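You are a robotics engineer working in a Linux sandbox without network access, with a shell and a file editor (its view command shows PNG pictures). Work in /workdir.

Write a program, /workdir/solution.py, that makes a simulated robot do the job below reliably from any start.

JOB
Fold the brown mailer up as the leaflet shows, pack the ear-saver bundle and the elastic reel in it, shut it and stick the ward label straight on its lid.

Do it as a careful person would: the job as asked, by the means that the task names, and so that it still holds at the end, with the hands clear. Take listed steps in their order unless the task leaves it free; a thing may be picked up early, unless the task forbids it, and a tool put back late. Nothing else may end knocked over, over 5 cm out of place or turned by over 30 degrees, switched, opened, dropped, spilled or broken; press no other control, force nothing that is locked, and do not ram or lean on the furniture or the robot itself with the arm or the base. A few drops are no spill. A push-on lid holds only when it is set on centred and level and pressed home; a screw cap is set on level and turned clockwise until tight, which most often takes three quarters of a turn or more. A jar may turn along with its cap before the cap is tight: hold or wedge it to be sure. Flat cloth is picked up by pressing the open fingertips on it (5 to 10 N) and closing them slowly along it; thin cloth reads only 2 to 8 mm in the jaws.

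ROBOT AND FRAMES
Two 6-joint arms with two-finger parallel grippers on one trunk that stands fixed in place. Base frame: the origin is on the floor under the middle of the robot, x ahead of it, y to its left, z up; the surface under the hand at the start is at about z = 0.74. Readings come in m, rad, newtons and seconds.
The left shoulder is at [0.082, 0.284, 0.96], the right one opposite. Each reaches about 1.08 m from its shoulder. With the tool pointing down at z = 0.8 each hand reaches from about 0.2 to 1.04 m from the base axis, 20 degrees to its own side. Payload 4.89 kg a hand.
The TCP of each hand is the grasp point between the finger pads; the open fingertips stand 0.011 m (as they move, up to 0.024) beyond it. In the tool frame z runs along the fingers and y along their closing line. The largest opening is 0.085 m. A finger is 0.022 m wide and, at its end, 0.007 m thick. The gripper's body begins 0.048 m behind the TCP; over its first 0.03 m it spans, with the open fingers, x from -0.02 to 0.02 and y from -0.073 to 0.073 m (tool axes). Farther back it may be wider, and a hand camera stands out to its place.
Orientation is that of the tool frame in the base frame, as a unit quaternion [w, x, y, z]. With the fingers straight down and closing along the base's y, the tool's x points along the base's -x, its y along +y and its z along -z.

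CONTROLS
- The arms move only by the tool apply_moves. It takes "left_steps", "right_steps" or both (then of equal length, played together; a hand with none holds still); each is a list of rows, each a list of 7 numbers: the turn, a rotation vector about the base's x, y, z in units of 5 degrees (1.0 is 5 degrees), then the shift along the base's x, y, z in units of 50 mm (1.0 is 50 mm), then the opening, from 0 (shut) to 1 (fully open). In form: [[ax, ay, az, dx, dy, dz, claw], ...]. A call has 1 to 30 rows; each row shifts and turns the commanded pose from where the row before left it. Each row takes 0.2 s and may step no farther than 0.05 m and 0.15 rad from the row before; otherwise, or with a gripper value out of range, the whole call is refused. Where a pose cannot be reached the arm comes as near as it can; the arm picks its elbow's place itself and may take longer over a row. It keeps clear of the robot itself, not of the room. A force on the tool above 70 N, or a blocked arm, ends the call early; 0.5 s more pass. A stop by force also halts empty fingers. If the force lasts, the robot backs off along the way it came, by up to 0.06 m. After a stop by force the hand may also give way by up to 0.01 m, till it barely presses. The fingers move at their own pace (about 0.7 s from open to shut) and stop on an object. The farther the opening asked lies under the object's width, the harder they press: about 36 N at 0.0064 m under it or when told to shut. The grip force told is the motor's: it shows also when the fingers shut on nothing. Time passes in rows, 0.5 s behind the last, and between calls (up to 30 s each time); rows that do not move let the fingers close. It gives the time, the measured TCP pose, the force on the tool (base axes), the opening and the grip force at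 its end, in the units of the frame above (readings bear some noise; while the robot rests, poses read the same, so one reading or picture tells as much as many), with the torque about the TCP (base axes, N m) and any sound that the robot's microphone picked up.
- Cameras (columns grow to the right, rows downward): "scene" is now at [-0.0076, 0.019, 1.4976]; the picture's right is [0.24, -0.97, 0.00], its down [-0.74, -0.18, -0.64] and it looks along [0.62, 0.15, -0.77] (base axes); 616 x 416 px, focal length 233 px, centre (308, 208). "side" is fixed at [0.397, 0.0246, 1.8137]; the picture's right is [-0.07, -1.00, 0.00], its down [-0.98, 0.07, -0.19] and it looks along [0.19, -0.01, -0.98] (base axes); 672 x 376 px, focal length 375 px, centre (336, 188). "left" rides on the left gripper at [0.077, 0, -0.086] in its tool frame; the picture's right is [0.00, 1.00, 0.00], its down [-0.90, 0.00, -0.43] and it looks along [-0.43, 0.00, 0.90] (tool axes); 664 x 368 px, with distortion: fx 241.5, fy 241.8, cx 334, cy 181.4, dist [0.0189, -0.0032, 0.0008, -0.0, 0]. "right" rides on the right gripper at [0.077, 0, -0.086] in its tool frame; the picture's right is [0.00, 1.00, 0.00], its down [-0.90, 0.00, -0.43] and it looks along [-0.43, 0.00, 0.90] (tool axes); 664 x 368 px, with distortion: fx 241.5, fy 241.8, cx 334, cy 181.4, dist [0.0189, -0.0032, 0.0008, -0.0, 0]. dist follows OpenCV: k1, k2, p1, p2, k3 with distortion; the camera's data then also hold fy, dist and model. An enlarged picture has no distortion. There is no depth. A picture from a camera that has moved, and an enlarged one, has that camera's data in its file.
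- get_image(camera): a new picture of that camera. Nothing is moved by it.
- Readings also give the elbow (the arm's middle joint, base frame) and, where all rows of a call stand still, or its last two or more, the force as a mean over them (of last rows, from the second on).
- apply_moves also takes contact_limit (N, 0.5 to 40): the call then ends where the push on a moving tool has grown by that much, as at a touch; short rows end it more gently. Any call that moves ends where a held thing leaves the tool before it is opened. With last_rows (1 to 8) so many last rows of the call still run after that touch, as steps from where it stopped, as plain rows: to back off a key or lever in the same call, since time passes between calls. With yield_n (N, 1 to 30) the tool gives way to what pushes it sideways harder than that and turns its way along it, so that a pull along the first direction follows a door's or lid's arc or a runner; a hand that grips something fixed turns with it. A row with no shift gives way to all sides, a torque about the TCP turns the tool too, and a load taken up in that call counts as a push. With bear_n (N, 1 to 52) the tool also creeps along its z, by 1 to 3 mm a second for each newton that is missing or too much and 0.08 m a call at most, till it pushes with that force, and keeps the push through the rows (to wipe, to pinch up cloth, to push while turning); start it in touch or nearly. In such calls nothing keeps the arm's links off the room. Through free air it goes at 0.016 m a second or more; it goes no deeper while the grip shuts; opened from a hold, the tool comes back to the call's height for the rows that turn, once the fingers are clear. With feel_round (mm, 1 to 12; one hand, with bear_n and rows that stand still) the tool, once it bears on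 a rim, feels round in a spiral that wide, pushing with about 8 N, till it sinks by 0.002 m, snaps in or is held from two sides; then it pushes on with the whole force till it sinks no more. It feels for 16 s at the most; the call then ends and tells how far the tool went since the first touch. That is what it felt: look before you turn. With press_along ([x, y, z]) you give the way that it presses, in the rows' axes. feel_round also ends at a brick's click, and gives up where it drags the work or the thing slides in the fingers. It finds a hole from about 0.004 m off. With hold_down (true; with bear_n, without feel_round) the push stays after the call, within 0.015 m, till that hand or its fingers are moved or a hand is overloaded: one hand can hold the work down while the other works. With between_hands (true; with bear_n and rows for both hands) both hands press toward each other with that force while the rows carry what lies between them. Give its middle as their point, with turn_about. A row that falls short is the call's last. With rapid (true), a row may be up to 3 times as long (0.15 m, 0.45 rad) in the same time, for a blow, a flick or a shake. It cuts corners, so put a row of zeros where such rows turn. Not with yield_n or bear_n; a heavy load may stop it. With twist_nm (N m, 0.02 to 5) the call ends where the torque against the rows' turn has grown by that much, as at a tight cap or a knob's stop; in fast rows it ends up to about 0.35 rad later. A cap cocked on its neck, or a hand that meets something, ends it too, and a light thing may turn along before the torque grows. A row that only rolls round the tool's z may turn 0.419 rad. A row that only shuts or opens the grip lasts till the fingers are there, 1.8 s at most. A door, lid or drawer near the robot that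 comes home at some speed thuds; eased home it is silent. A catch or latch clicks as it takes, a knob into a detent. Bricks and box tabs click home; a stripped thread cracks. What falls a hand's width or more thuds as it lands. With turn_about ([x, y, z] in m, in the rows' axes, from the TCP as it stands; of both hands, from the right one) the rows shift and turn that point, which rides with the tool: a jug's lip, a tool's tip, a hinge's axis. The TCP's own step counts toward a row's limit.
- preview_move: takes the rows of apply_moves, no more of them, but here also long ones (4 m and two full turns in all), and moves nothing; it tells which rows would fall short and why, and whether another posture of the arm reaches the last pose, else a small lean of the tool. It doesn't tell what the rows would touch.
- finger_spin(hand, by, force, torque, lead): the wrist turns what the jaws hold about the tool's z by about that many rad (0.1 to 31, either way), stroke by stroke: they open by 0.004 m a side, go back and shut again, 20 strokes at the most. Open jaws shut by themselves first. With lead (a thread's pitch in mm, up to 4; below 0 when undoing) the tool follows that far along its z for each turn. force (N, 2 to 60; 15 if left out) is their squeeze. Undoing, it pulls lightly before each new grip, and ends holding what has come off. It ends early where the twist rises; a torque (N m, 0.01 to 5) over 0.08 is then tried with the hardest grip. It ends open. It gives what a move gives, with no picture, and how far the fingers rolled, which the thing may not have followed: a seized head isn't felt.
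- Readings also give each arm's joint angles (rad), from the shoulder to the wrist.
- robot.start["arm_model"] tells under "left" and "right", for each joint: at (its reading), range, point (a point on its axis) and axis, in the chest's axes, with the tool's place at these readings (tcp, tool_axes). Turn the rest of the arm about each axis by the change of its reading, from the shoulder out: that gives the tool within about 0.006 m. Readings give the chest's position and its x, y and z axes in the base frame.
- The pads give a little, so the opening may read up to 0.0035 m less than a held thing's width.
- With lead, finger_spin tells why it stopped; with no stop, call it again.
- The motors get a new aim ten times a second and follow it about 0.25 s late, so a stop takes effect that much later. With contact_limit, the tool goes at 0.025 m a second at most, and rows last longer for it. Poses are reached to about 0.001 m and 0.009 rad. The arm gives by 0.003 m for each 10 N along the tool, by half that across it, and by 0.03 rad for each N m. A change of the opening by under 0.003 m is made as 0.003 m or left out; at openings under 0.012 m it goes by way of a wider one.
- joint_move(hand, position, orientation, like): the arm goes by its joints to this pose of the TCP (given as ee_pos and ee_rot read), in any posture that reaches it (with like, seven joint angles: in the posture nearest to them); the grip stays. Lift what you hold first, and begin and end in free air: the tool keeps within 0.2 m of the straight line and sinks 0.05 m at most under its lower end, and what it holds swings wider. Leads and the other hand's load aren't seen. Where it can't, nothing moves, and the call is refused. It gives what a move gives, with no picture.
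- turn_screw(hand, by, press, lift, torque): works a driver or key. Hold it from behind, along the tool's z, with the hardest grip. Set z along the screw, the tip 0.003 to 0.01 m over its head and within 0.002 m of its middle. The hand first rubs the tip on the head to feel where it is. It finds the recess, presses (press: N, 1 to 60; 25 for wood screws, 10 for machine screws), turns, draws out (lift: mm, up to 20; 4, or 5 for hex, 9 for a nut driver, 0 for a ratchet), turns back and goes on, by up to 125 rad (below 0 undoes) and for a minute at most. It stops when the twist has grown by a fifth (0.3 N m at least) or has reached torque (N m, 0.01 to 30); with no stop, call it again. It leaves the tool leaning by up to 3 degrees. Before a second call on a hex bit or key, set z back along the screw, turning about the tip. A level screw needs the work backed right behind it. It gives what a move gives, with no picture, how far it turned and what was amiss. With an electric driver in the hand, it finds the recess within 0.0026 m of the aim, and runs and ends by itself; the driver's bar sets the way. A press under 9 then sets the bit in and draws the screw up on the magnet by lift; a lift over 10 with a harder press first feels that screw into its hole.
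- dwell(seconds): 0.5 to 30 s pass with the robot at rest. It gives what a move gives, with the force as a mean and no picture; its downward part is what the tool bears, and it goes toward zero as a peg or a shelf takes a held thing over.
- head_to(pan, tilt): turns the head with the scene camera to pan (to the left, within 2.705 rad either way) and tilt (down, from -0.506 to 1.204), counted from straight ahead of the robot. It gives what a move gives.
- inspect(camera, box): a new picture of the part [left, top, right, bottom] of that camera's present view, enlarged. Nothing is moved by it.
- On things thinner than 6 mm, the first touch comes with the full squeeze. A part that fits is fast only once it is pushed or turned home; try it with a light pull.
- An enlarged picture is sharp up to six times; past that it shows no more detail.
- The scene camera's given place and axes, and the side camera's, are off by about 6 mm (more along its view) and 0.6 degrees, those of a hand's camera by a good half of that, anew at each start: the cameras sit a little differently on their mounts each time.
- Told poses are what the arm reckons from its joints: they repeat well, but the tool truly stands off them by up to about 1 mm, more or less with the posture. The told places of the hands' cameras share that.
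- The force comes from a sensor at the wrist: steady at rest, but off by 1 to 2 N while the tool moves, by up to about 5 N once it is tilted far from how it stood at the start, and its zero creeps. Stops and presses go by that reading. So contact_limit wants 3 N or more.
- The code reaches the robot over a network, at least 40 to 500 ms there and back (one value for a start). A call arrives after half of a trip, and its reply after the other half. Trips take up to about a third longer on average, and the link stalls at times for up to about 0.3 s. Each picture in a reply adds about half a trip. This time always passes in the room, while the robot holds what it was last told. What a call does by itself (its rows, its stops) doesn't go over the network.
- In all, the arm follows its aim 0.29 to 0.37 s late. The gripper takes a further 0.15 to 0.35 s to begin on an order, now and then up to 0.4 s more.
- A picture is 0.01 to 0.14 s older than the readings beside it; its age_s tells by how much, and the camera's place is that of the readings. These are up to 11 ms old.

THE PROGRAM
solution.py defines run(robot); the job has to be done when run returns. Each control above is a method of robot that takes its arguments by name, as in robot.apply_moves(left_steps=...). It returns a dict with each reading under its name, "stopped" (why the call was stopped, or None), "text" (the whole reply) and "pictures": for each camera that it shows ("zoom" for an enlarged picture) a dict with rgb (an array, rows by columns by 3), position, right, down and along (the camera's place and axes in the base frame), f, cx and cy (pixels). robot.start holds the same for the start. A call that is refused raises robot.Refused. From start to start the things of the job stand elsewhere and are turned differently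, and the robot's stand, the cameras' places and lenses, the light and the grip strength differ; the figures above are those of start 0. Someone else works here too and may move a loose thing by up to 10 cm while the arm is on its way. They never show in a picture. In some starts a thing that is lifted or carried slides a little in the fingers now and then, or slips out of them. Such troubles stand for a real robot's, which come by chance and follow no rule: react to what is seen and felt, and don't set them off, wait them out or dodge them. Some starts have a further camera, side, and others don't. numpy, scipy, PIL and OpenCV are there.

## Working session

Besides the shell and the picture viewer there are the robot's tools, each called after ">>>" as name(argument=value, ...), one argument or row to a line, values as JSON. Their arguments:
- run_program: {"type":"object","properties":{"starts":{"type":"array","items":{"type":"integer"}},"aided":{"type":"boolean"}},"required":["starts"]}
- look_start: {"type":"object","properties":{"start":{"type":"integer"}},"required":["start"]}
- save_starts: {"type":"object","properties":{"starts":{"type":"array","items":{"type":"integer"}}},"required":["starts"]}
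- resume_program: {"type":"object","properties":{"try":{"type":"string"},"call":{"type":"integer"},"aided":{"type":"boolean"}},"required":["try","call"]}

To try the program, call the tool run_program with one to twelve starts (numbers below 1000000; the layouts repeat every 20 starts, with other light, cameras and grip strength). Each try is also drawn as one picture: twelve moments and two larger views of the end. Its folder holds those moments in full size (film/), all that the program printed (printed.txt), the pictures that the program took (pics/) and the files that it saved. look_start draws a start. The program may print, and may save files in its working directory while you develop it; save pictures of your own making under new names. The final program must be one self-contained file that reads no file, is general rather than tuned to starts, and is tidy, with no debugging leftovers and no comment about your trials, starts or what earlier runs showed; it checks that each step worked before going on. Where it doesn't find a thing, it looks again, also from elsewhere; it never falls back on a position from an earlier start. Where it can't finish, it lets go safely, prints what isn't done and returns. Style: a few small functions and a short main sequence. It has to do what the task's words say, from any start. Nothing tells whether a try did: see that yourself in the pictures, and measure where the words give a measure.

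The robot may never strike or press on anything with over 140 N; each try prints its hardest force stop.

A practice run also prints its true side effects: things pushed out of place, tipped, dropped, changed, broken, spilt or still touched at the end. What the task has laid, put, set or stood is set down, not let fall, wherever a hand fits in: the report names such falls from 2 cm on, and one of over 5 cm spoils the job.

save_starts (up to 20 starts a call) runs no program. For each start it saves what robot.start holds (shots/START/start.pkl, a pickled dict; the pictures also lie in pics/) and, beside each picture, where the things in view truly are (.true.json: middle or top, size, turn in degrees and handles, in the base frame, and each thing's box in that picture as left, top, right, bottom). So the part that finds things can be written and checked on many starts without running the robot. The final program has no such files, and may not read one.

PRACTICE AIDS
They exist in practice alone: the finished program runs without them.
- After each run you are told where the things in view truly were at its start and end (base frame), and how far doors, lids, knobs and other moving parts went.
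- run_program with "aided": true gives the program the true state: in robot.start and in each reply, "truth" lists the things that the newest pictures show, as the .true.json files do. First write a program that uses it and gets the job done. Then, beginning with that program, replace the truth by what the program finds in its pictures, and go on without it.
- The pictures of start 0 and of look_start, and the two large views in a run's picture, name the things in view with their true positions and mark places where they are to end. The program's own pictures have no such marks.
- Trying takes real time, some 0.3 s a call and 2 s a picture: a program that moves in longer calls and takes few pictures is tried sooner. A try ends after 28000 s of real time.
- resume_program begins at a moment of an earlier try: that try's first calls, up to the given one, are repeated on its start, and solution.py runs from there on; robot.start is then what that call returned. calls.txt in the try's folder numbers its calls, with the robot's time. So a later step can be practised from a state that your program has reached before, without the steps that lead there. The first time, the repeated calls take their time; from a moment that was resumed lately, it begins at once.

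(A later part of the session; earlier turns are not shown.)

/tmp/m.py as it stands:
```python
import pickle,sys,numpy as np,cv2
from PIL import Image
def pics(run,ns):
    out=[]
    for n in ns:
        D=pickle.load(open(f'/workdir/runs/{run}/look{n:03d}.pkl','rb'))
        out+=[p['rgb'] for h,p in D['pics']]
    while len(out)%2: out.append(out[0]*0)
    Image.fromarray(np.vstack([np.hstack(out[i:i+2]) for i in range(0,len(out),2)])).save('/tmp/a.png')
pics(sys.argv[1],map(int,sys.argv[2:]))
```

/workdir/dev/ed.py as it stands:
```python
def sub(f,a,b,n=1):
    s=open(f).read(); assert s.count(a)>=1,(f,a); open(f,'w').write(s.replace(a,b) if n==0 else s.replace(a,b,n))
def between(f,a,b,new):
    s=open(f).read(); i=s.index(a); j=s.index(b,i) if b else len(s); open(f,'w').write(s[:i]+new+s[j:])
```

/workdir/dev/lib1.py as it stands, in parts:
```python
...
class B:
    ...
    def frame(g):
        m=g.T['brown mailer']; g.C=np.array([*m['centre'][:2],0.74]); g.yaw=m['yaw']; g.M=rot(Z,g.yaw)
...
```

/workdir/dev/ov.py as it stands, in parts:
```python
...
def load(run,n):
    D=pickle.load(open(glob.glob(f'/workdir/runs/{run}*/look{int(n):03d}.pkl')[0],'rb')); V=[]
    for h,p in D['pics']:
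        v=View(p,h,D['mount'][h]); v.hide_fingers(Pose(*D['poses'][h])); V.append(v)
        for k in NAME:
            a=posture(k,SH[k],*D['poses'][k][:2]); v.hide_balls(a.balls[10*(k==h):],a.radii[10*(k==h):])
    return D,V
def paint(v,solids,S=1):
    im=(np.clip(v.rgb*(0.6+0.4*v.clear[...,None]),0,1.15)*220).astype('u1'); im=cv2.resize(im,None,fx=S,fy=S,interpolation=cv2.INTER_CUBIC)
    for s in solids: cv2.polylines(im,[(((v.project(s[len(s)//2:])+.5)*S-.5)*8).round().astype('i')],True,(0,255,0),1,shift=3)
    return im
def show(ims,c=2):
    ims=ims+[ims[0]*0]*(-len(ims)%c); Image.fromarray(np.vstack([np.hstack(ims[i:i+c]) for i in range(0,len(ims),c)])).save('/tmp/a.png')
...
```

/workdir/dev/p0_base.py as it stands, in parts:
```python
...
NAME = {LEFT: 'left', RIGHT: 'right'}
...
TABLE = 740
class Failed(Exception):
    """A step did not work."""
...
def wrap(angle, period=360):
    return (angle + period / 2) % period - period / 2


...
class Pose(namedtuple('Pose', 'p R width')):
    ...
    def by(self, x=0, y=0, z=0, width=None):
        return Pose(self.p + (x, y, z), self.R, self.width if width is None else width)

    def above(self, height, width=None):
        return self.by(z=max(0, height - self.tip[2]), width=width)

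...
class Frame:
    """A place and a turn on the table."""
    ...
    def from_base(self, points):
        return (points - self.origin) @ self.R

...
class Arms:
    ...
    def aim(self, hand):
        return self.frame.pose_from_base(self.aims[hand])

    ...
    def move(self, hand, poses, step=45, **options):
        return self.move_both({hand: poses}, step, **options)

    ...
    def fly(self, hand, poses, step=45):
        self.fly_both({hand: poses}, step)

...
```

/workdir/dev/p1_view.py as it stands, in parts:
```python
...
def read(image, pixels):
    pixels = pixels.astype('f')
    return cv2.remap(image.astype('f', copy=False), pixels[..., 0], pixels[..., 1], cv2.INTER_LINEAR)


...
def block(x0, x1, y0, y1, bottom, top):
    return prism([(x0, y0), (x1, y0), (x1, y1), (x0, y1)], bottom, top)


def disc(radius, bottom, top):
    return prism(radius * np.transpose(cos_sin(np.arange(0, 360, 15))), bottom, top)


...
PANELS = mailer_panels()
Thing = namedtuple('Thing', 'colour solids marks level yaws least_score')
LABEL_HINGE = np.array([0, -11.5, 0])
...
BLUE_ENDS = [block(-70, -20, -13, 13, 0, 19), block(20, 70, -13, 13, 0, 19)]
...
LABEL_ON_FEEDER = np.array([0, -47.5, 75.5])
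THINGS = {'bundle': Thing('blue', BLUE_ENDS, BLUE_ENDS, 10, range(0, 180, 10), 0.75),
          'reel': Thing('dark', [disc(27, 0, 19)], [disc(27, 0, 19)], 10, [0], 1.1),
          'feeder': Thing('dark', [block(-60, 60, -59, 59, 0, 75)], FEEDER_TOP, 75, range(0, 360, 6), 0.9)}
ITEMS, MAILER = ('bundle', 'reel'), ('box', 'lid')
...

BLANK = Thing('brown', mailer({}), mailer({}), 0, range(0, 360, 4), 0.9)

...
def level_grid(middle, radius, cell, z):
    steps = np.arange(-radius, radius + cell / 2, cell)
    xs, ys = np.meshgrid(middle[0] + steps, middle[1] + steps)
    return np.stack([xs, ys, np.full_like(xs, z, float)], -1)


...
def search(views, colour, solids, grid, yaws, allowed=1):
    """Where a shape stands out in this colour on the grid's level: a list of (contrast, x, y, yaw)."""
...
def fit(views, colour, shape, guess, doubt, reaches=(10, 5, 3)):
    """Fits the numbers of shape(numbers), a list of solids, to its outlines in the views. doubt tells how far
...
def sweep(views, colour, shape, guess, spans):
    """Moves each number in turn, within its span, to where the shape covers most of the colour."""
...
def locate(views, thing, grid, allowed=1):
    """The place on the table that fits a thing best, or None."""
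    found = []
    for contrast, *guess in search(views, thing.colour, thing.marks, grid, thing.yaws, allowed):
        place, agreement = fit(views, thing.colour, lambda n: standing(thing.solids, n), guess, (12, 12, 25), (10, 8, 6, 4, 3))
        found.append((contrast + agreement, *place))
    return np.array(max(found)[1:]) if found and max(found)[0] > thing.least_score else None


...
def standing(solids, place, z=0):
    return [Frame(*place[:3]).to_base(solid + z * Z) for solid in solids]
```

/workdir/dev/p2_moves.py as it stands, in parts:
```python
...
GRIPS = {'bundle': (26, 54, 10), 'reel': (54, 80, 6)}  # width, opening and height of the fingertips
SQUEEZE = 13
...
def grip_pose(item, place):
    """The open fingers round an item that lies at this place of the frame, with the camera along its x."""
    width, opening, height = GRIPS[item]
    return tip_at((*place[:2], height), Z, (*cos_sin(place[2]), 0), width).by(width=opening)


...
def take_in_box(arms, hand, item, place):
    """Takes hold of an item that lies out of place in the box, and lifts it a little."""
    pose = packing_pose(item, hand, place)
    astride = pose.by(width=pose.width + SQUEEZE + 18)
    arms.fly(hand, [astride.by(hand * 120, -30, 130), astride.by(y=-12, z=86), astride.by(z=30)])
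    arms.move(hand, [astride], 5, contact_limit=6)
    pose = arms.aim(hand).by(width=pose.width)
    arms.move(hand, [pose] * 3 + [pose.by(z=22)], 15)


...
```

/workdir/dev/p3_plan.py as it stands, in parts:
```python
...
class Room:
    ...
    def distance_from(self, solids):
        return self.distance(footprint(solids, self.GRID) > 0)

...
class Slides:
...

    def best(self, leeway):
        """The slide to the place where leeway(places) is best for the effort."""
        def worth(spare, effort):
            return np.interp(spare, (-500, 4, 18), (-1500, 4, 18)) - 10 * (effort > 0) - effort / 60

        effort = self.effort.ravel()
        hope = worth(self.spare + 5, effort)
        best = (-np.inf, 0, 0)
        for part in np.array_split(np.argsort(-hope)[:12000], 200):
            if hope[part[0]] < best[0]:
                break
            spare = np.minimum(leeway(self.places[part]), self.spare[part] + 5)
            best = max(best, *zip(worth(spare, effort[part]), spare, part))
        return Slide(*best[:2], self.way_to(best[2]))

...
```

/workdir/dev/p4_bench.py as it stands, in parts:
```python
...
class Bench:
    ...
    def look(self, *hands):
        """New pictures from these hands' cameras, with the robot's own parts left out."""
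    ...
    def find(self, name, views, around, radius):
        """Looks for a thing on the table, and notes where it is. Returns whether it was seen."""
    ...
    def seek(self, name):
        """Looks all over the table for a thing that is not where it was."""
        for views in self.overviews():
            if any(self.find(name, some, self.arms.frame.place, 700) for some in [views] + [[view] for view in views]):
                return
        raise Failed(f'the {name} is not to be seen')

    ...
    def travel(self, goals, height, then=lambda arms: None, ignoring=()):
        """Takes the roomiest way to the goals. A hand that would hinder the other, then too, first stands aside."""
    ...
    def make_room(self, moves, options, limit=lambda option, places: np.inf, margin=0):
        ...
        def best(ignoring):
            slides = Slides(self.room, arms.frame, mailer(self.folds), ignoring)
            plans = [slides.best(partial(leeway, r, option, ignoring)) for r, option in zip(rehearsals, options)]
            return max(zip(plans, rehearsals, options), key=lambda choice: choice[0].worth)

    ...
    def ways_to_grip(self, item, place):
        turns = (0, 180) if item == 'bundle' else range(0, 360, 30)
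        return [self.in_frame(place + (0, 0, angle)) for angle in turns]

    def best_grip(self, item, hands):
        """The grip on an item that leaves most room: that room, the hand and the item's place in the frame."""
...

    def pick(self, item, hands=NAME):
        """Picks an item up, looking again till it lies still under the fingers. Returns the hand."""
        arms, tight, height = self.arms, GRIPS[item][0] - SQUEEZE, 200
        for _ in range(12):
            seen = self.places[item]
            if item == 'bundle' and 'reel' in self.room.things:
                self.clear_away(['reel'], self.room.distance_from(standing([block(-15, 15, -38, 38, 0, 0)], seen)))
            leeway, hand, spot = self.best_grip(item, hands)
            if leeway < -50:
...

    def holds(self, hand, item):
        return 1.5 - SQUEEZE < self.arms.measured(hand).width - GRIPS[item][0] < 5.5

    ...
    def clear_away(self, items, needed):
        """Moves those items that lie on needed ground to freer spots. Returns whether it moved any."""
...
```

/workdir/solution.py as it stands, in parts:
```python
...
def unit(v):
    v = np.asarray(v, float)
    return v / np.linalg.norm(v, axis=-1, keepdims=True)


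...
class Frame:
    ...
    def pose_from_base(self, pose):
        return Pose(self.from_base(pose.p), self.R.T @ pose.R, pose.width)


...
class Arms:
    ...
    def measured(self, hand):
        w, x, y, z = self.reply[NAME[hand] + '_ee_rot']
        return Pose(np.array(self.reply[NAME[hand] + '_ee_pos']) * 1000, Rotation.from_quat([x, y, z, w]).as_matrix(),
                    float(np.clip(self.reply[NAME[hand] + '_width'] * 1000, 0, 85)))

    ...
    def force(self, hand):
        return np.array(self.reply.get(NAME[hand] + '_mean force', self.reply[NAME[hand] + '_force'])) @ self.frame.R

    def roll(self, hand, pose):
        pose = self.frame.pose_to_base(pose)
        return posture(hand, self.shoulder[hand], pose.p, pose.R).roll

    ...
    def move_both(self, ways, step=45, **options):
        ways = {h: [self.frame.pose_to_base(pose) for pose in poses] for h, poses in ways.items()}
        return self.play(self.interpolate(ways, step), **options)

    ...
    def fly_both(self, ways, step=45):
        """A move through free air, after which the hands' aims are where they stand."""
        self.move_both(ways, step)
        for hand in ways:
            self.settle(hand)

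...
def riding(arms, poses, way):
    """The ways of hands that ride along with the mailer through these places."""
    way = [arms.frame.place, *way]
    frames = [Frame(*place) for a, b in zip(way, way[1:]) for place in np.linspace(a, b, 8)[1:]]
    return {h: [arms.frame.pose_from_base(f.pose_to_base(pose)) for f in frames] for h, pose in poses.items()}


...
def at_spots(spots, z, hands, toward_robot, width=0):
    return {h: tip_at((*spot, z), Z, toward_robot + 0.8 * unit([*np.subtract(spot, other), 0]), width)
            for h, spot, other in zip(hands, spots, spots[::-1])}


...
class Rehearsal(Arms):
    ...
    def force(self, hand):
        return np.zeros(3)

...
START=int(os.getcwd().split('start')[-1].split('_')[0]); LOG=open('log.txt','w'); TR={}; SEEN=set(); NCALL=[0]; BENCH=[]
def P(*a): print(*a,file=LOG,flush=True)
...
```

View /tmp/a.png

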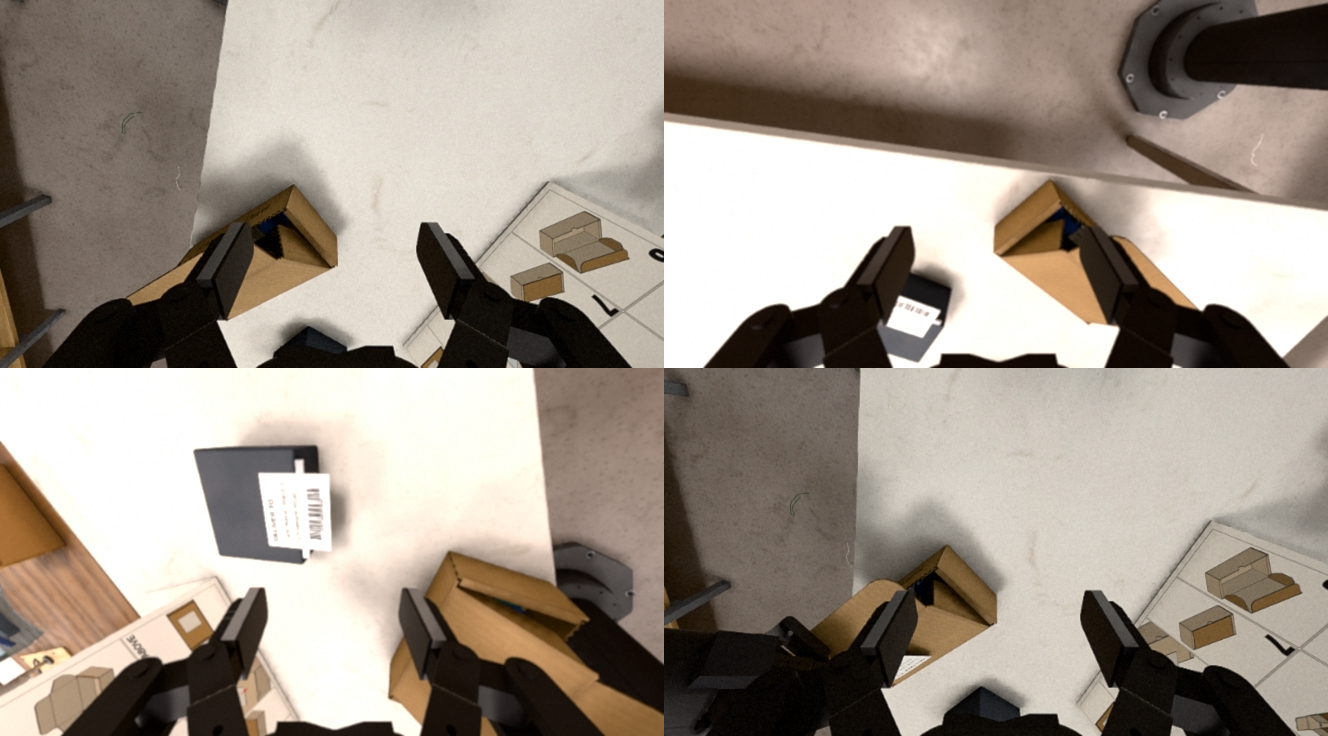

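```bash
cd /workdir/runs; for d in 066_start{220,301,305,307,308,309,311,42,64} 064_start{224,230,232}; do echo -n "$d: "; sed -n '/^== 3/,/^== 4/p' $d/log.txt | grep -v '^==' | sed -e 's/err\[[^]]*\]//; s/meas \[[^]]*\]//; s/#[0-9]*//; s/STOP in row \([0-9]*\).*/S\1/; s/[lr]lw=10[0-9]//g' | tr -s ' ' | tr '\n' '|'; echo; done; python - <<'E'
import pickle
for n in (214,228):
    D=pickle.load(open(f'/workdir/runs/066_start305/look{n:03d}.pkl','rb')); print({k:round(v['now']) for k,v in D['truth'].items() if 'now' in v}); print({h:round(p[2],1) for h,p in D['poses'].items()})
E
```

```text
066_start220:  fold_wings riw=85 rlw=172 | S2| q0.88 [6 110] l=5 riw=85 tf=112| shut_lid riw=85 | q0.87 [95] riw=85 |
066_start301:  fold_wings riw=86 rlw=172 | S2| q0.88 [7 110] l=6 riw=86 tf=111| shut_lid riw=86 | q0.86 [94] riw=86 |
066_start305:  fold_wings rlw=172 | S5| q0.89 [7 110] l=6 tf=67| shut_lid l=68 tf=39 | q0.94 [91] tf=20|
066_start307:  fold_wings rlw=172 | q0.89 [6 110] l=5 tf=110| shut_lid | q0.81 [92] |
066_start308:  fold_wings riw=86 rlw=172 | S1| q0.86 [9 110] l=8 riw=86 tf=110| shut_lid riw=86 | q0.81 [90] riw=86 |
066_start309:  fold_wings rlw=172 | S1| q0.86 [8 110] l=7 tf=112| shut_lid | q0.91 [89] |
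066_start311:  fold_wings rlw=172 | S2| q0.88 [8 110] l=6 tf=114| shut_lid | q0.83 [95] |
066_start42:  fold_wings riw=85 rlw=172 | q0.88 [7 110] l=5 tf=109| shut_lid riw=85 | q0.86 [96] riw=85 |
066_start64:  fold_wings riw=86 rlw=172 | S3| q0.88 [8 110] lwt=85 l=6 tf=112| shut_lid lwt=84 riw=86 | q0.85 [95] lwt=84 riw=86 |
064_start224:  fold_wings riw=86 rlw=172 | S1| q0.88 [8 110] l=6 riw=86 tf=112| shut_lid riw=86 | q0.80 [91] riw=86 |
064_start230:  fold_wings riw=86 rlw=172 | S2| q0.87 [6 110] l=5 tf=113| shut_lid riw=86 | q0.86 [95] riw=86 |
064_start232:  fold_wings riw=86 rlw=172 | S1| q0.88 [6 110] l=5 tf=113| shut_lid riw=86 | q0.89 [94] riw=86 |
{'left outer wall': 90, 'back wall': 91, 'left wall top': 92, 'right wall top': 91, 'right lid wing': 103, 'left back ear': 90, 'tuck flap': 67, 'left inner wall': 88, 'lid': 6, 'left lid wing': 103, 'front wall': 90}
{-1: 43.7, 1: 85.0}
{'left outer wall': 90, 'left front ear': 90, 'right inner wall': 88, 'left wall top': 91, 'right wall top': 91, 'right lid wing': 103, 'tuck flap': 20, 'left inner wall': 88, 'right outer wall': 90, 'left lid wing': 103, 'right front ear': 90}
{-1: 85.0, 1: 85.0}
```

```bash
cd /workdir/dev; python - <<'E'
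import pickle,glob,re,numpy as np
from PIL import Image
out=[]
for r in ('066_start305','066_start301','066_start307','066_start42'):
    t=open(f'/workdir/runs/{r}/log.txt').read().split('== 3')[1]; n=int(re.search(r'#(\d+) meas',t)[1])
    D=pickle.load(open(f'/workdir/runs/{r}/look{n:03d}.pkl','rb')); out+=[p['rgb'] for h,p in D['pics']]
Image.fromarray(np.vstack([np.hstack(out[i:i+2]) for i in range(0,len(out),2)])).save('/tmp/a.png')
E
```

```text
(no output)
```

View /tmp/a.png

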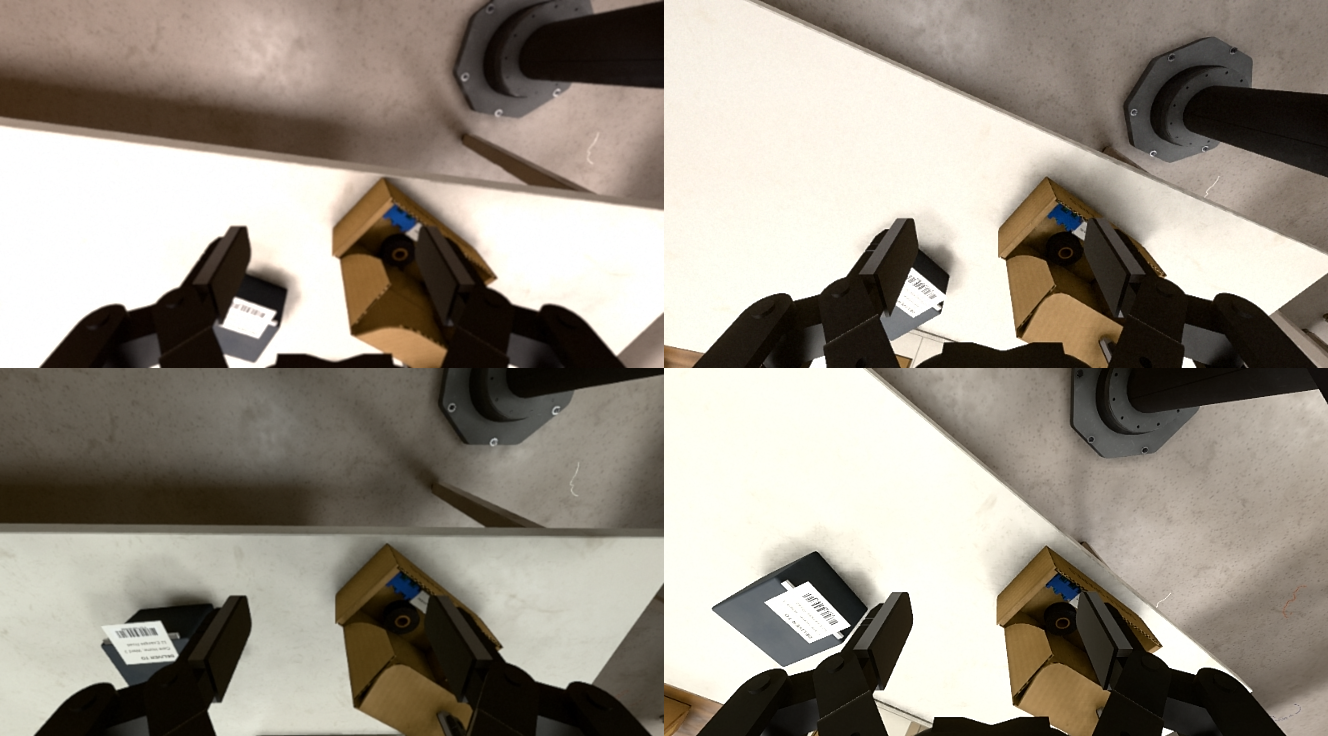

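```bash
cd /workdir/dev; grep -h "left the tool" ../runs/066_start{301,308,309,64}/log.txt | cut -c1-45 | tr '\n' ';'; cat > t18.py <<'E'
exec(open('/workdir/dev/off.py').read())
ims=[]
for n in (254,256):
    D,V=load('066_start233',n); t=D['truth']['ear-saver bundle']; pl=np.array([t['centre'][0]*1e3,t['centre'][1]*1e3,t['yaw']])
    ims.append(paint(V[0],standing(BLUE_ENDS,pl)))
    g=level_grid(pl,170,3,TABLE+10); th=THINGS['bundle']
    for c,*guess in search(V,'blue',th.marks,g,th.yaws):
        p,a=fit(V,'blue',lambda n: standing(th.solids,n),guess,(12,12,25),(10,8,6,4,3)); print(n,round(c,2),Frame(*pl).from_base([*guess[:2],0])[:2],Frame(*pl).from_base([*p[:2],0])[:2],round(a,2))
    ims.append(cv2.cvtColor((V[0].blue*V[0].clear*200+50*(1-V[0].clear)).astype('u1'),cv2.COLOR_GRAY2RGB))
show(ims[:2])
E
python t18.py
```

```text
  #111 STOP in row 6 (left hand): the held th;  #114 STOP in row 2 (left hand): the held th;  #229 STOP in row 2 (left hand): the held th;  #248 STOP in row 1 (left hand): the held th;  #192 STOP in row 2 (left hand): the held th;  #264 STOP in row 1 (left hand): the held th;  #145 STOP in row 3 (left hand): the held th;  #257 STOP in row 3 (left hand): the held th;254 0.73 [11.  2.] [20.  0.] 0.29
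254 0.49 [-89.  -0.] [-88.   1.] 0.35
254 0.48 [99. -7.] [107.  -0.] 0.3
256 0.71 [11.  2.] [14. -0.] 0.2
256 0.46 [100.  -3.] [104.  -2.] 0.31
256 0.43 [-89.  -0.] [-87.  -2.] 0.21
```

View /tmp/a.png

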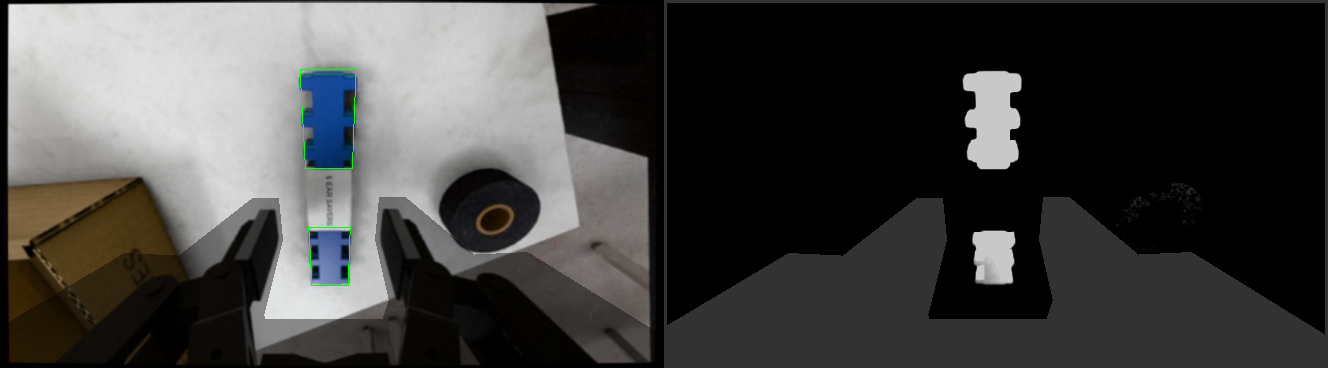

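```bash
cd /workdir/dev; cat > t19.py <<'E'
exec(open('/workdir/dev/off.py').read())
import re,os
from multiprocessing import Pool
cv2.setNumThreads(1)
def one(a):
    run,n,name=a; D,V=load(run,n); t=D['truth'].get({'bundle':'ear-saver bundle','reel':'elastic reel'}[name])
    if not t or len(V)>1: return None
    pl=np.array([t['centre'][0]*1e3,t['centre'][1]*1e3,t['yaw']]); out=[]; th=THINGS[name]; near=V[0].position[2]-TABLE<200
    for level,sw in ((10,0),(17,0),(10,1),(17,1)):
        g=level_grid(pl+(5,7,0),170,3,TABLE+level); found=[]; shape=lambda n: standing(th.solids,n)
        for c,*guess in search(V,th.colour,th.marks,g,th.yaws)[:3]:
            if sw: guess=sweep(V,th.colour,shape,guess,(12,12,8*(name=='bundle')))
            p,a=fit(V,th.colour,shape,guess,(12,12,25),(10,8,6,4,3)); found.append((c+a,*p))
        b=max(found) if found else (0,0,0,0); out.append([b[0],*np.abs(Frame(*pl).from_base([*b[1:3],0])[:2]),abs(wrap(b[3]-pl[2],180))*(name=='bundle')])
    return name,near,out,run,n
jobs=[]
for d in sorted(glob.glob('/workdir/runs/06[46]_*')):
    for m in re.finditer(r'#(\d+) find (bundle|reel)',open(d+'/log.txt').read().split('== 0')[-1]):
        if os.path.exists(f'{d}/look{int(m[1]):03d}.pkl'): jobs.append((os.path.basename(d),int(m[1]),m[2]))
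R=[r for r in Pool(os.cpu_count()).map(one,jobs) if r]
np.set_printoptions(precision=2)
for name in ITEMS:
  for near in (0,1):
    A=np.array([r[2] for r in R if r[0]==name and r[1]==near]); print(name,near,len(A))
    for k in range(4): print('  ',k,'score min/5%',np.percentile(A[:,k,0],[0,5]),'err 50/90/max x',np.percentile(A[:,k,1],[50,90,100]),'y',np.percentile(A[:,k,2],[50,90,100]),'yaw',np.percentile(A[:,k,3],[90,100]))
E
nproc; time python t19.py
```

```text
2
bundle 0 40
   0 score min/5% [0.8  1.07] err 50/90/max x [0.65 2.55 5.26] y [0.79 2.18 5.92] yaw [0.88 2.55]
   1 score min/5% [0.78 1.05] err 50/90/max x [0.67 2.53 5.26] y [0.8  1.9  6.05] yaw [0.99 2.64]
   2 score min/5% [0.78 1.06] err 50/90/max x [0.62 2.56 5.21] y [0.87 2.05 5.93] yaw [0.79 2.62]
   3 score min/5% [0.8  1.04] err 50/90/max x [0.61 2.55 5.21] y [0.75 2.02 5.96] yaw [0.87 2.58]
bundle 1 34
   0 score min/5% [0.76 0.97] err 50/90/max x [ 2.22  7.01 19.93] y [1.1  1.98 3.14] yaw [0.6  3.01]
   1 score min/5% [0.85 0.9 ] err 50/90/max x [2.02 2.65 4.35] y [1.1  1.99 3.14] yaw [0.83 3.28]
   2 score min/5% [0.86 0.98] err 50/90/max x [2.02 2.65 4.36] y [1.11 1.98 3.14] yaw [0.55 1.01]
   3 score min/5% [0.86 0.97] err 50/90/max x [2.02 2.66 4.36] y [1.11 1.99 3.13] yaw [0.55 1.01]
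reel 0 48
   0 score min/5% [1.6  1.65] err 50/90/max x [0.88 6.85 7.21] y [1.82 7.19 7.5 ] yaw [0. 0.]
   1 score min/5% [1.63 1.66] err 50/90/max x [0.89 6.87 7.25] y [1.82 7.17 7.51] yaw [0. 0.]
   2 score min/5% [1.6  1.64] err 50/90/max x [0.89 6.84 7.17] y [1.85 7.17 7.47] yaw [0. 0.]
   3 score min/5% [1.63 1.66] err 50/90/max x [0.89 6.86 7.23] y [1.85 7.18 7.49] yaw [0. 0.]
reel 1 31
   0 score min/5% [1.03 1.04] err 50/90/max x [0.82 2.16 4.74] y [0.73 2.1  4.36] yaw [0. 0.]
   1 score min/5% [1.07 1.08] err 50/90/max x [0.85 2.2  4.66] y [0.71 2.09 4.37] yaw [0. 0.]
   2 score min/5% [1.02 1.05] err 50/90/max x [0.85 2.18 4.66] y [0.7  2.11 4.39] yaw [0. 0.]
   3 score min/5% [1.06 1.07] err 50/90/max x [0.85 2.18 4.68] y [0.69 2.1  4.36] yaw [0. 0.]
real	0m49.167s
user	1m33.087s
sys	0m1.081s
```

```bash
cd /workdir/dev; python - <<'E'
from ed import *
sub('p1_view.py',"'colour solids marks level yaws least_score')","'colour solids marks level yaws spans least_score')")
sub('p1_view.py',"BLUE_ENDS, 10, range(0, 180, 10), 0.75)","BLUE_ENDS, 15, range(0, 180, 10), (12, 12, 8), 0.75)")
sub('p1_view.py',"[disc(27, 0, 19)], 10, [0], 1.1)","[disc(27, 0, 19)], 15, [0], (0, 0, 0), 1.1)")
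sub('p1_view.py',"75, range(0, 360, 6), 0.9)","75, range(0, 360, 6), (0, 0, 0), 0.9)")
sub('p1_view.py',"range(0, 360, 4), 0.9)","range(0, 360, 4), (0, 0, 0), 0.9)")
sub('p1_view.py',"""    found = []
    for contrast, *guess in search(views, thing.colour, thing.marks, grid, thing.yaws, allowed):
        place, agreement = fit(views, thing.colour, lambda n: standing(thing.solids, n), guess, (12, 12, 25), (10, 8, 6, 4, 3))
""","""    found, shape = [], partial(standing, thing.solids)
    for contrast, *guess in search(views, thing.colour, thing.marks, grid, thing.yaws, allowed):
        guess = sweep(views, thing.colour, shape, guess, thing.spans)
        place, agreement = fit(views, thing.colour, shape, guess, (12, 12, 25), (10, 8, 6, 4, 3))
""")
between('p4_bench.py',"    def pick(self","    def holds(self",'''    def approach(self, item, hands):
        """Brings the hand that has most room for it high over an item. Returns the hand."""
        if item == 'bundle' and 'reel' in self.room.things:
            self.clear_away(['reel'], self.room.distance_from(standing([block(-15, 15, -38, 38, 0, 0)], self.places[item])))
        leeway, hand, spot = self.best_grip(item, hands)
        if leeway < -50:
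            raise Failed(f'the {item} is out of reach')
        pose = grip_pose(item, spot)
        self.travel({hand: pose.above(200)}, 250, lambda arms: arms.fly(hand, [pose]), [item])
        return hand

    def nearest_grip(self, item, hand):
        poses = [grip_pose(item, spot) for spot in self.ways_to_grip(item, self.places[item])]
        return max(poses, key=lambda pose: pose.R[:, 0] @ self.arms.aim(hand).R[:, 0])

    def grip(self, item, hand):
        """Comes down round an item, grips it and lifts it. Returns whether the hand has it."""
        arms, pose, tight = self.arms, self.nearest_grip(item, hand), GRIPS[item][0] - SQUEEZE
        if not arms.move(hand, [pose.above(34), pose], 5, contact_limit=6):
            arms.move(hand, [pose.by(width=tight)] * 3)
            arms.fly(hand, [pose.by(z=40, width=tight)], 15)
            if self.holds(hand, item):
                return True
            arms.move(hand, [pose.by(z=12, width=tight), pose.by(z=12), pose.by(z=12)], 10)
        arms.fly(hand, [arms.aim(hand).above(60)])
        return False

    def pick(self, item, hands=NAME):
        """Picks an item up, looking again till it lies still under the fingers. Returns the hand."""
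        planned = None
        for _ in range(14):
            seen = self.places[item]
            if planned is None or np.linalg.norm(seen[:2] - planned[:2]) > 25:
                hand, planned, height = self.approach(item, hands), seen, 200
            else:
                self.arms.fly(hand, [self.nearest_grip(item, hand).above(height)])
            if not self.find(item, self.look(hand), seen, 130 + height):
                if height > 300:
                    self.seek(item)
                    planned = None
                height = 330 if height > 40 else 200
            elif height > 40 or np.linalg.norm(self.places[item][:2] - seen[:2]) > 6:
                height = 40
            elif self.grip(item, hand):
                del self.room.things[item]
                return hand
            else:
                height = 200
        raise Failed(f'the {item} could not be picked up')

''')
sub('p2_moves.py',"astride = pose.by(width=pose.width + SQUEEZE + 18)","astride = pose.by(width=pose.width + SQUEEZE + 10)")
sub('p3_plan.py','''    def best(self, leeway):
        """The slide to the place where leeway(places) is best for the effort."""''','''    def best(self, leeway, reluctance=10):
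        """The slide to the place where leeway(places) is best for the effort."""''')
sub('p3_plan.py',"- 10 * (effort > 0)","- reluctance * (effort > 0)")
sub('p4_bench.py',"""            plans = [slides.best(partial(leeway, r, option, ignoring)) for r, option in zip(rehearsals, options)]
""","""            reluctance = 10 + attempt * (7 if self.folds else 2)
            plans = [slides.best(partial(leeway, r, option, ignoring), reluctance) for r, option in zip(rehearsals, options)]
""")
E
sed -n 1,14p ../runs/066_start220/log.txt | cut -c1-110; grep -B3 -A3 "STOP.*passed" ../runs/064_start235/log.txt | cut -c1-110; python /tmp/m.py 066_start220 10 17
```

```text
#6 find bundle [430 418 25]err[-1.6 -3.1 0.7]
#6 find reel [526 382 1]err[-1.5 -2.3 0.0]
#6 find feeder [865 -151 317]err[-8.9 -0.0 2.1]
== 0 call 7 t=14 wall=35
#10 meas [653 117 78] q0.84 err[-3.0 1.5 -0.4]  
  #13 STOP in row 4 (left hand): the force on the tool passed its limit at 70 
#15  drag [636 51 40] 
#17 meas [654 101 69] q0.85 err[-2.3 2.6 -0.2]  
#20 meas [654 100 69] q0.85 err[-3.0 2.3 -0.1]  
  #23 STOP in row 7 (left hand): the force on the tool passed its limit at 70 
#25  drag [633 36 31] 
#27 meas [651 56 47] q0.80 err[-2.8 2.1 0.3]  
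#30 meas [652 55 47] q0.86 err[-3.2 1.2 0.4]  
  #33 STOP in row 6 (left hand): the force on the tool passed its limit at 70 
#15  drag [693 -62 121] 
#17 meas [695 -57 113] q0.79 err[-1.2 2.8 -0.1]  
#20 meas [694 -55 113] q0.81 err[1.1 3.0 -0.2]  
  #23 STOP in row 7 (right hand): the force on the tool passed its limit at 70
#25  drag [674 -33 150] 
#27 meas [677 -43 141] q0.78 err[1.8 3.6 -0.1]  
#30 meas [677 -42 141] q0.82 err[2.6 3.4 -0.2]  
```

View /tmp/a.png

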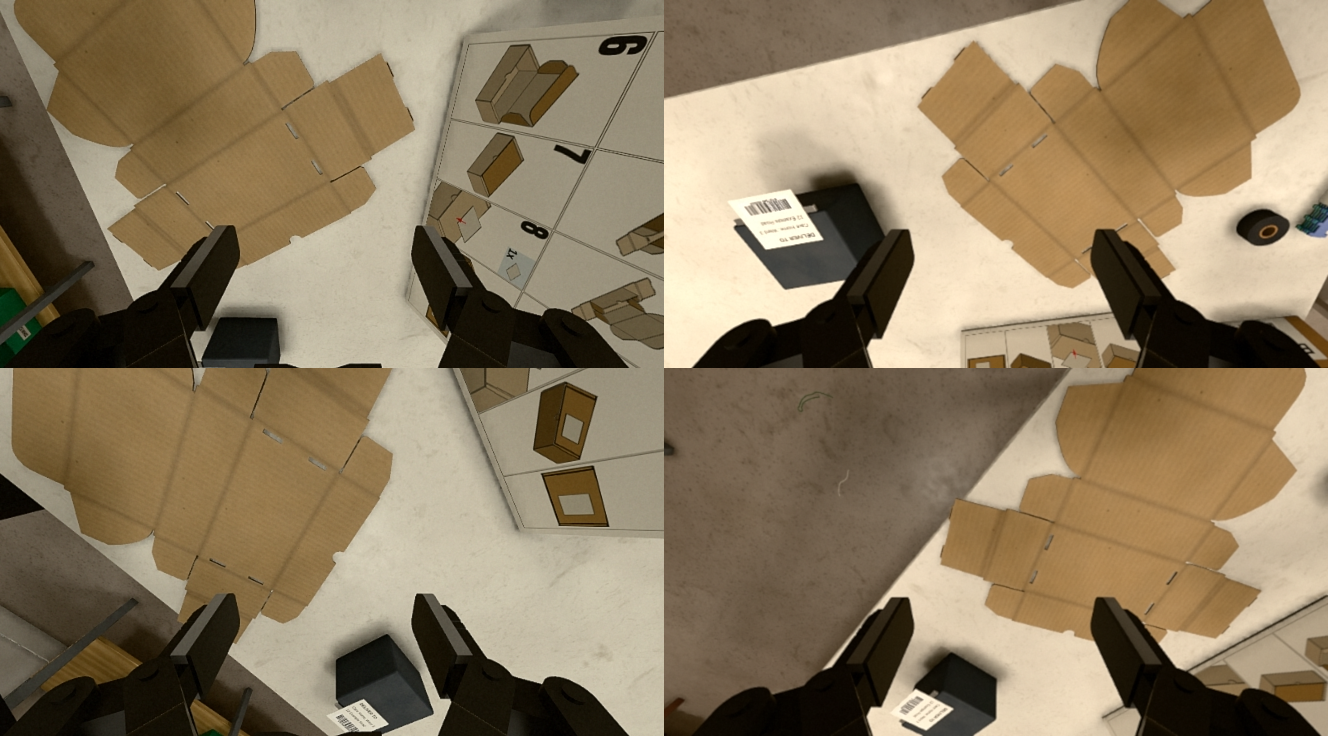

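```bash
cd /workdir/dev; cat > x11.py <<'E'

def drag(arms, hold, hands, toward_robot, goal):
    def tr(tag):
        P(tag,*[NAME[h][0]+V(arms.force(h))+V(arms.frame.pose_from_base(arms.measured(h)).tip-arms.aim(h).tip,1)+'w%.0f'%arms.measured(h).width for h in NAME])
    entries, holds = (at_spots(spots, hold.z, hands, toward_robot) for spots in (hold.entries, hold.spots))
    arms.fly_both({h: [entries[h].above(70), entries[h].by(z=12)] for h in NAME})
    real=not isinstance(arms,Rehearsal)
    if real: tr('above')
    arms.move_both({h: [entries[h], holds[h]] for h in NAME}, 6)
    if real:
        tr('in'); ways=riding(arms, holds, [goal]); P('rolls',[[round(float(arms.roll(h,p))) for p in ways[h][::3]] for h in NAME])
        with suppress(Failed):
            if START==220:
                for i in range(7): arms.move_both({h:[w[i]] for h,w in ways.items()},20); tr(i)
            else: arms.move_both(ways,20)
        tr('end'); P(arms.reply['text'][:330] if arms.reply['stopped'] else '')
        DR[0]+=1
    else: arms.move_both(riding(arms, holds, [goal]), 20)
    looks = riding(arms, at_spots(hold.looks, 220, hands, toward_robot, 85), [goal])
    arms.move_both({h: [arms.aim(h).by(*4 * unit(arms.aim(h).p - arms.aim(-h).p))] for h in NAME})
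    arms.fly_both({h: [arms.aim(h).by(z=20), arms.aim(h).above(70), looks[h][-1]] for h in NAME})
    if real and DR[0]==2: raise Failed('enough')
DR=[0]
E
./mkd; cat x11.py >> ../solution.py
```

```text
(no output)
```

>>> run_program(
  starts=[220,240],
  aided=true,
)

```text
start 220: the program ran to its end; ended at 74 s after 40 calls; force stops 0; side effects: none; picture: runs/067_start220/film.png
truly, at the start (base frame, m): brown mailer middle [0.655, 0.12, 0.741], turned 78.0 degrees; ear-saver bundle middle [0.432, 0.421, 0.749], turned 24.0 degrees; brown mailer inside top [0.652, 0.12, 0.743], turned 78.0 degrees; elastic reel middle [0.528, 0.384, 0.749], turned -62.0 degrees; ward label middle [0.84, -0.185, 0.815], turned -45.0 degrees; brown mailer right lid wing middle [0.509, 0.269, 0.741], turned to 0.0 degrees (shut 90.0, open 0.0); brown mailer right back ear middle [0.597, 0.26, 0.741], turned to 0.0 degrees (shut 90.0, open 0.0); brown mailer left inner wall middle [0.612, -0.08, 0.741], turned to 0.0 degrees (shut 90.0, open 0.0); brown mailer left wall top middle [0.619, -0.046, 0.741], turned to 0.0 degrees (shut 90.0, open 0.0); brown mailer left back ear middle [0.544, 0.016, 0.741], turned to 0.0 degrees (shut 90.0, open 0.0); brown mailer left outer wall middle [0.627, -0.012, 0.741], turned to -0.0 degrees (shut 90.0, open 0.0); brown mailer right inner wall middle [0.699, 0.319, 0.741], turned to 0.0 degrees (shut 90.0, open 0.0); brown mailer right wall top middle [0.692, 0.285, 0.741], turned to 0.0 degrees (shut 90.0, open 0.0); brown mailer left lid wing middle [0.46, 0.044, 0.741], turned to 0.0 degrees (shut 90.0, open 0.0); brown mailer right outer wall middle [0.684, 0.251, 0.741], turned to -0.0 degrees (shut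 90.0, open 0.0); brown mailer left front ear middle [0.714, -0.021, 0.741], turned to -0.0 degrees (shut 90.0, open 0.0)
truly, at the end (base frame, m): brown mailer middle [0.629, 0.022, 0.741], turned 18.0 degrees; ear-saver bundle middle [0.432, 0.421, 0.749], turned 24.0 degrees; brown mailer inside top [0.627, 0.026, 0.743], turned 18.0 degrees; elastic reel middle [0.528, 0.384, 0.749], turned -62.0 degrees; ward label middle [0.84, -0.185, 0.815], turned -45.0 degrees; brown mailer right outer wall middle [0.757, 0.064, 0.741], turned to -0.0 degrees (shut 90.0, open 0.0); brown mailer right wall top middle [0.79, 0.075, 0.741], turned to 0.0 degrees (shut 90.0, open 0.0); brown mailer left outer wall middle [0.5, -0.02, 0.742], turned to 0.0 degrees (shut 90.0, open 0.0); brown mailer left wall top middle [0.467, -0.031, 0.742], turned to -0.0 degrees (shut 90.0, open 0.0); brown mailer left back ear middle [0.483, 0.065, 0.742], turned to 0.1 degrees (shut 90.0, open 0.0); brown mailer right inner wall middle [0.823, 0.085, 0.742], turned to 0.0 degrees (shut 90.0, open 0.0); brown mailer left inner wall middle [0.435, -0.042, 0.742], turned to -0.0 degrees (shut 90.0, open 0.0); brown mailer right front ear middle [0.774, -0.022, 0.742], turned to 0.0 degrees (shut 90.0, open 0.0); brown mailer right back ear middle [0.721, 0.143, 0.742], turned to 0.0 degrees (shut 90.0, open 0.0); brown mailer left front ear middle [0.537, -0.099, 0.742], turned to 0.0 degrees (shut 90.0, open 0.0); brown mailer left lid wing middle [0.465, 0.152, 0.741], turned to -0.0 degrees (shut 90.0, open 0.0)
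truly, parts that move: brown mailer right lid wing turns from 90 (shut) to 0 (open) degrees: 0 at the start, 0 to 0 on the way, 0 at the end; brown mailer right back ear turns from 90 (shut) to 0 (open) degrees: 0 at the start, 0 to 0 on the way, 0 at the end; brown mailer left inner wall turns from 90 (shut) to 0 (open) degrees: 0 at the start, 0 to 0 on the way, -0 at the end; brown mailer left wall top turns from 90 (shut) to 0 (open) degrees: 0 at the start, 0 to 0 on the way, -0 at the end; brown mailer left back ear turns from 90 (shut) to 0 (open) degrees: 0 at the start, 0 to 0.1 on the way, 0.1 at the end; brown mailer left outer wall turns from 90 (shut) to 0 (open) degrees: -0 at the start, -0 to -0 on the way, 0 at the end; brown mailer right inner wall turns from 90 (shut) to 0 (open) degrees: 0 at the start, 0 to 0 on the way, 0 at the end; brown mailer right wall top turns from 90 (shut) to 0 (open) degrees: 0 at the start, 0 to 0 on the way, 0 at the end

start 240: the program ran to its end; ended at 63 s after 28 calls; force stops 0; side effects: none; picture: runs/067_start240/film.png
truly, at the start (base frame, m): brown mailer middle [0.655, 0.12, 0.741], turned 78.0 degrees; ear-saver bundle middle [0.432, 0.421, 0.749], turned 24.0 degrees; brown mailer inside top [0.652, 0.12, 0.743], turned 78.0 degrees; elastic reel middle [0.528, 0.384, 0.749], turned -62.0 degrees; ward label middle [0.84, -0.185, 0.815], turned -45.0 degrees; small stock carton middle [0.7, 0.615, 0.785], turned -45.0 degrees; brown mailer left inner wall middle [0.612, -0.08, 0.741], turned to 0.0 degrees (shut 90.0, open 0.0); brown mailer left wall top middle [0.619, -0.046, 0.741], turned to 0.0 degrees (shut 90.0, open 0.0); brown mailer left outer wall middle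 [0.627, -0.012, 0.741], turned to -0.0 degrees (shut 90.0, open 0.0); brown mailer left front ear middle [0.714, -0.021, 0.741], turned to -0.0 degrees (shut 90.0, open 0.0); brown mailer left back ear middle [0.544, 0.016, 0.741], turned to 0.0 degrees (shut 90.0, open 0.0); brown mailer right inner wall middle [0.699, 0.319, 0.741], turned to 0.0 degrees (shut 90.0, open 0.0); brown mailer right lid wing middle [0.509, 0.269, 0.741], turned to 0.0 degrees (shut 90.0, open 0.0); brown mailer right back ear middle [0.597, 0.26, 0.741], turned to 0.0 degrees (shut 90.0, open 0.0); brown mailer left lid wing middle [0.46, 0.044, 0.741], turned to 0.0 degrees (shut 90.0, open 0.0); brown mailer right wall top middle [0.692, 0.285, 0.741], turned to 0.0 degrees (shut 90.0, open 0.0)
truly, at the end (base frame, m): brown mailer middle [0.639, 0.041, 0.742], turned 14.0 degrees; ear-saver bundle middle [0.432, 0.421, 0.749], turned 24.0 degrees; brown mailer inside top [0.638, 0.045, 0.743], turned 14.0 degrees; elastic reel middle [0.528, 0.384, 0.749], turned -62.0 degrees; ward label middle [0.84, -0.185, 0.815], turned -45.0 degrees; brown mailer right outer wall middle [0.769, 0.075, 0.742], turned to 0.0 degrees (shut 90.0, open 0.0); brown mailer left wall top middle [0.474, -0.002, 0.742], turned to 0.0 degrees (shut 90.0, open 0.0); brown mailer left outer wall middle [0.508, 0.007, 0.742], turned to 0.0 degrees (shut 90.0, open 0.0); brown mailer right wall top middle [0.803, 0.083, 0.742], turned to 0.0 degrees (shut 90.0, open 0.0); brown mailer left inner wall middle [0.441, -0.01, 0.742], turned to 0.0 degrees (shut 90.0, open 0.0); brown mailer left back ear middle [0.496, 0.093, 0.742], turned to 0.1 degrees (shut 90.0, open 0.0); brown mailer right inner wall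 middle [0.836, 0.092, 0.742], turned to 0.0 degrees (shut 90.0, open 0.0); brown mailer right back ear middle [0.738, 0.156, 0.742], turned to -0.0 degrees (shut 90.0, open 0.0); brown mailer right front ear middle [0.781, -0.012, 0.742], turned to 0.0 degrees (shut 90.0, open 0.0); brown mailer left front ear middle [0.54, -0.074, 0.742], turned to 0.1 degrees (shut 90.0, open 0.0); brown mailer back wall middle [0.617, 0.126, 0.742], turned to -0.0 degrees (shut 90.0, open 0.0)
truly, parts that move: brown mailer left inner wall turns from 90 (shut) to 0 (open) degrees: 0 at the start, 0 to 0 on the way, 0 at the end; brown mailer left wall top turns from 90 (shut) to 0 (open) degrees: 0 at the start, 0 to 0 on the way, 0 at the end; brown mailer left outer wall turns from 90 (shut) to 0 (open) degrees: -0 at the start, -0 to -0 on the way, 0 at the end; brown mailer left front ear turns from 90 (shut) to 0 (open) degrees: -0 at the start, -0 to 0.1 on the way, 0.1 at the end; brown mailer left back ear turns from 90 (shut) to 0 (open) degrees: 0 at the start, 0 to 0.1 on the way, 0.1 at the end; brown mailer right inner wall turns from 90 (shut) to 0 (open) degrees: 0 at the start, 0 to 0 on the way, 0 at the end; brown mailer right lid wing turns from 90 (shut) to 0 (open) degrees: 0 at the start, -0.1 to 0.1 on the way, -0.1 at the end; brown mailer right back ear turns from 90 (shut) to 0 (open) degrees: 0 at the start, 0 to 0 on the way, -0 at the end
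```

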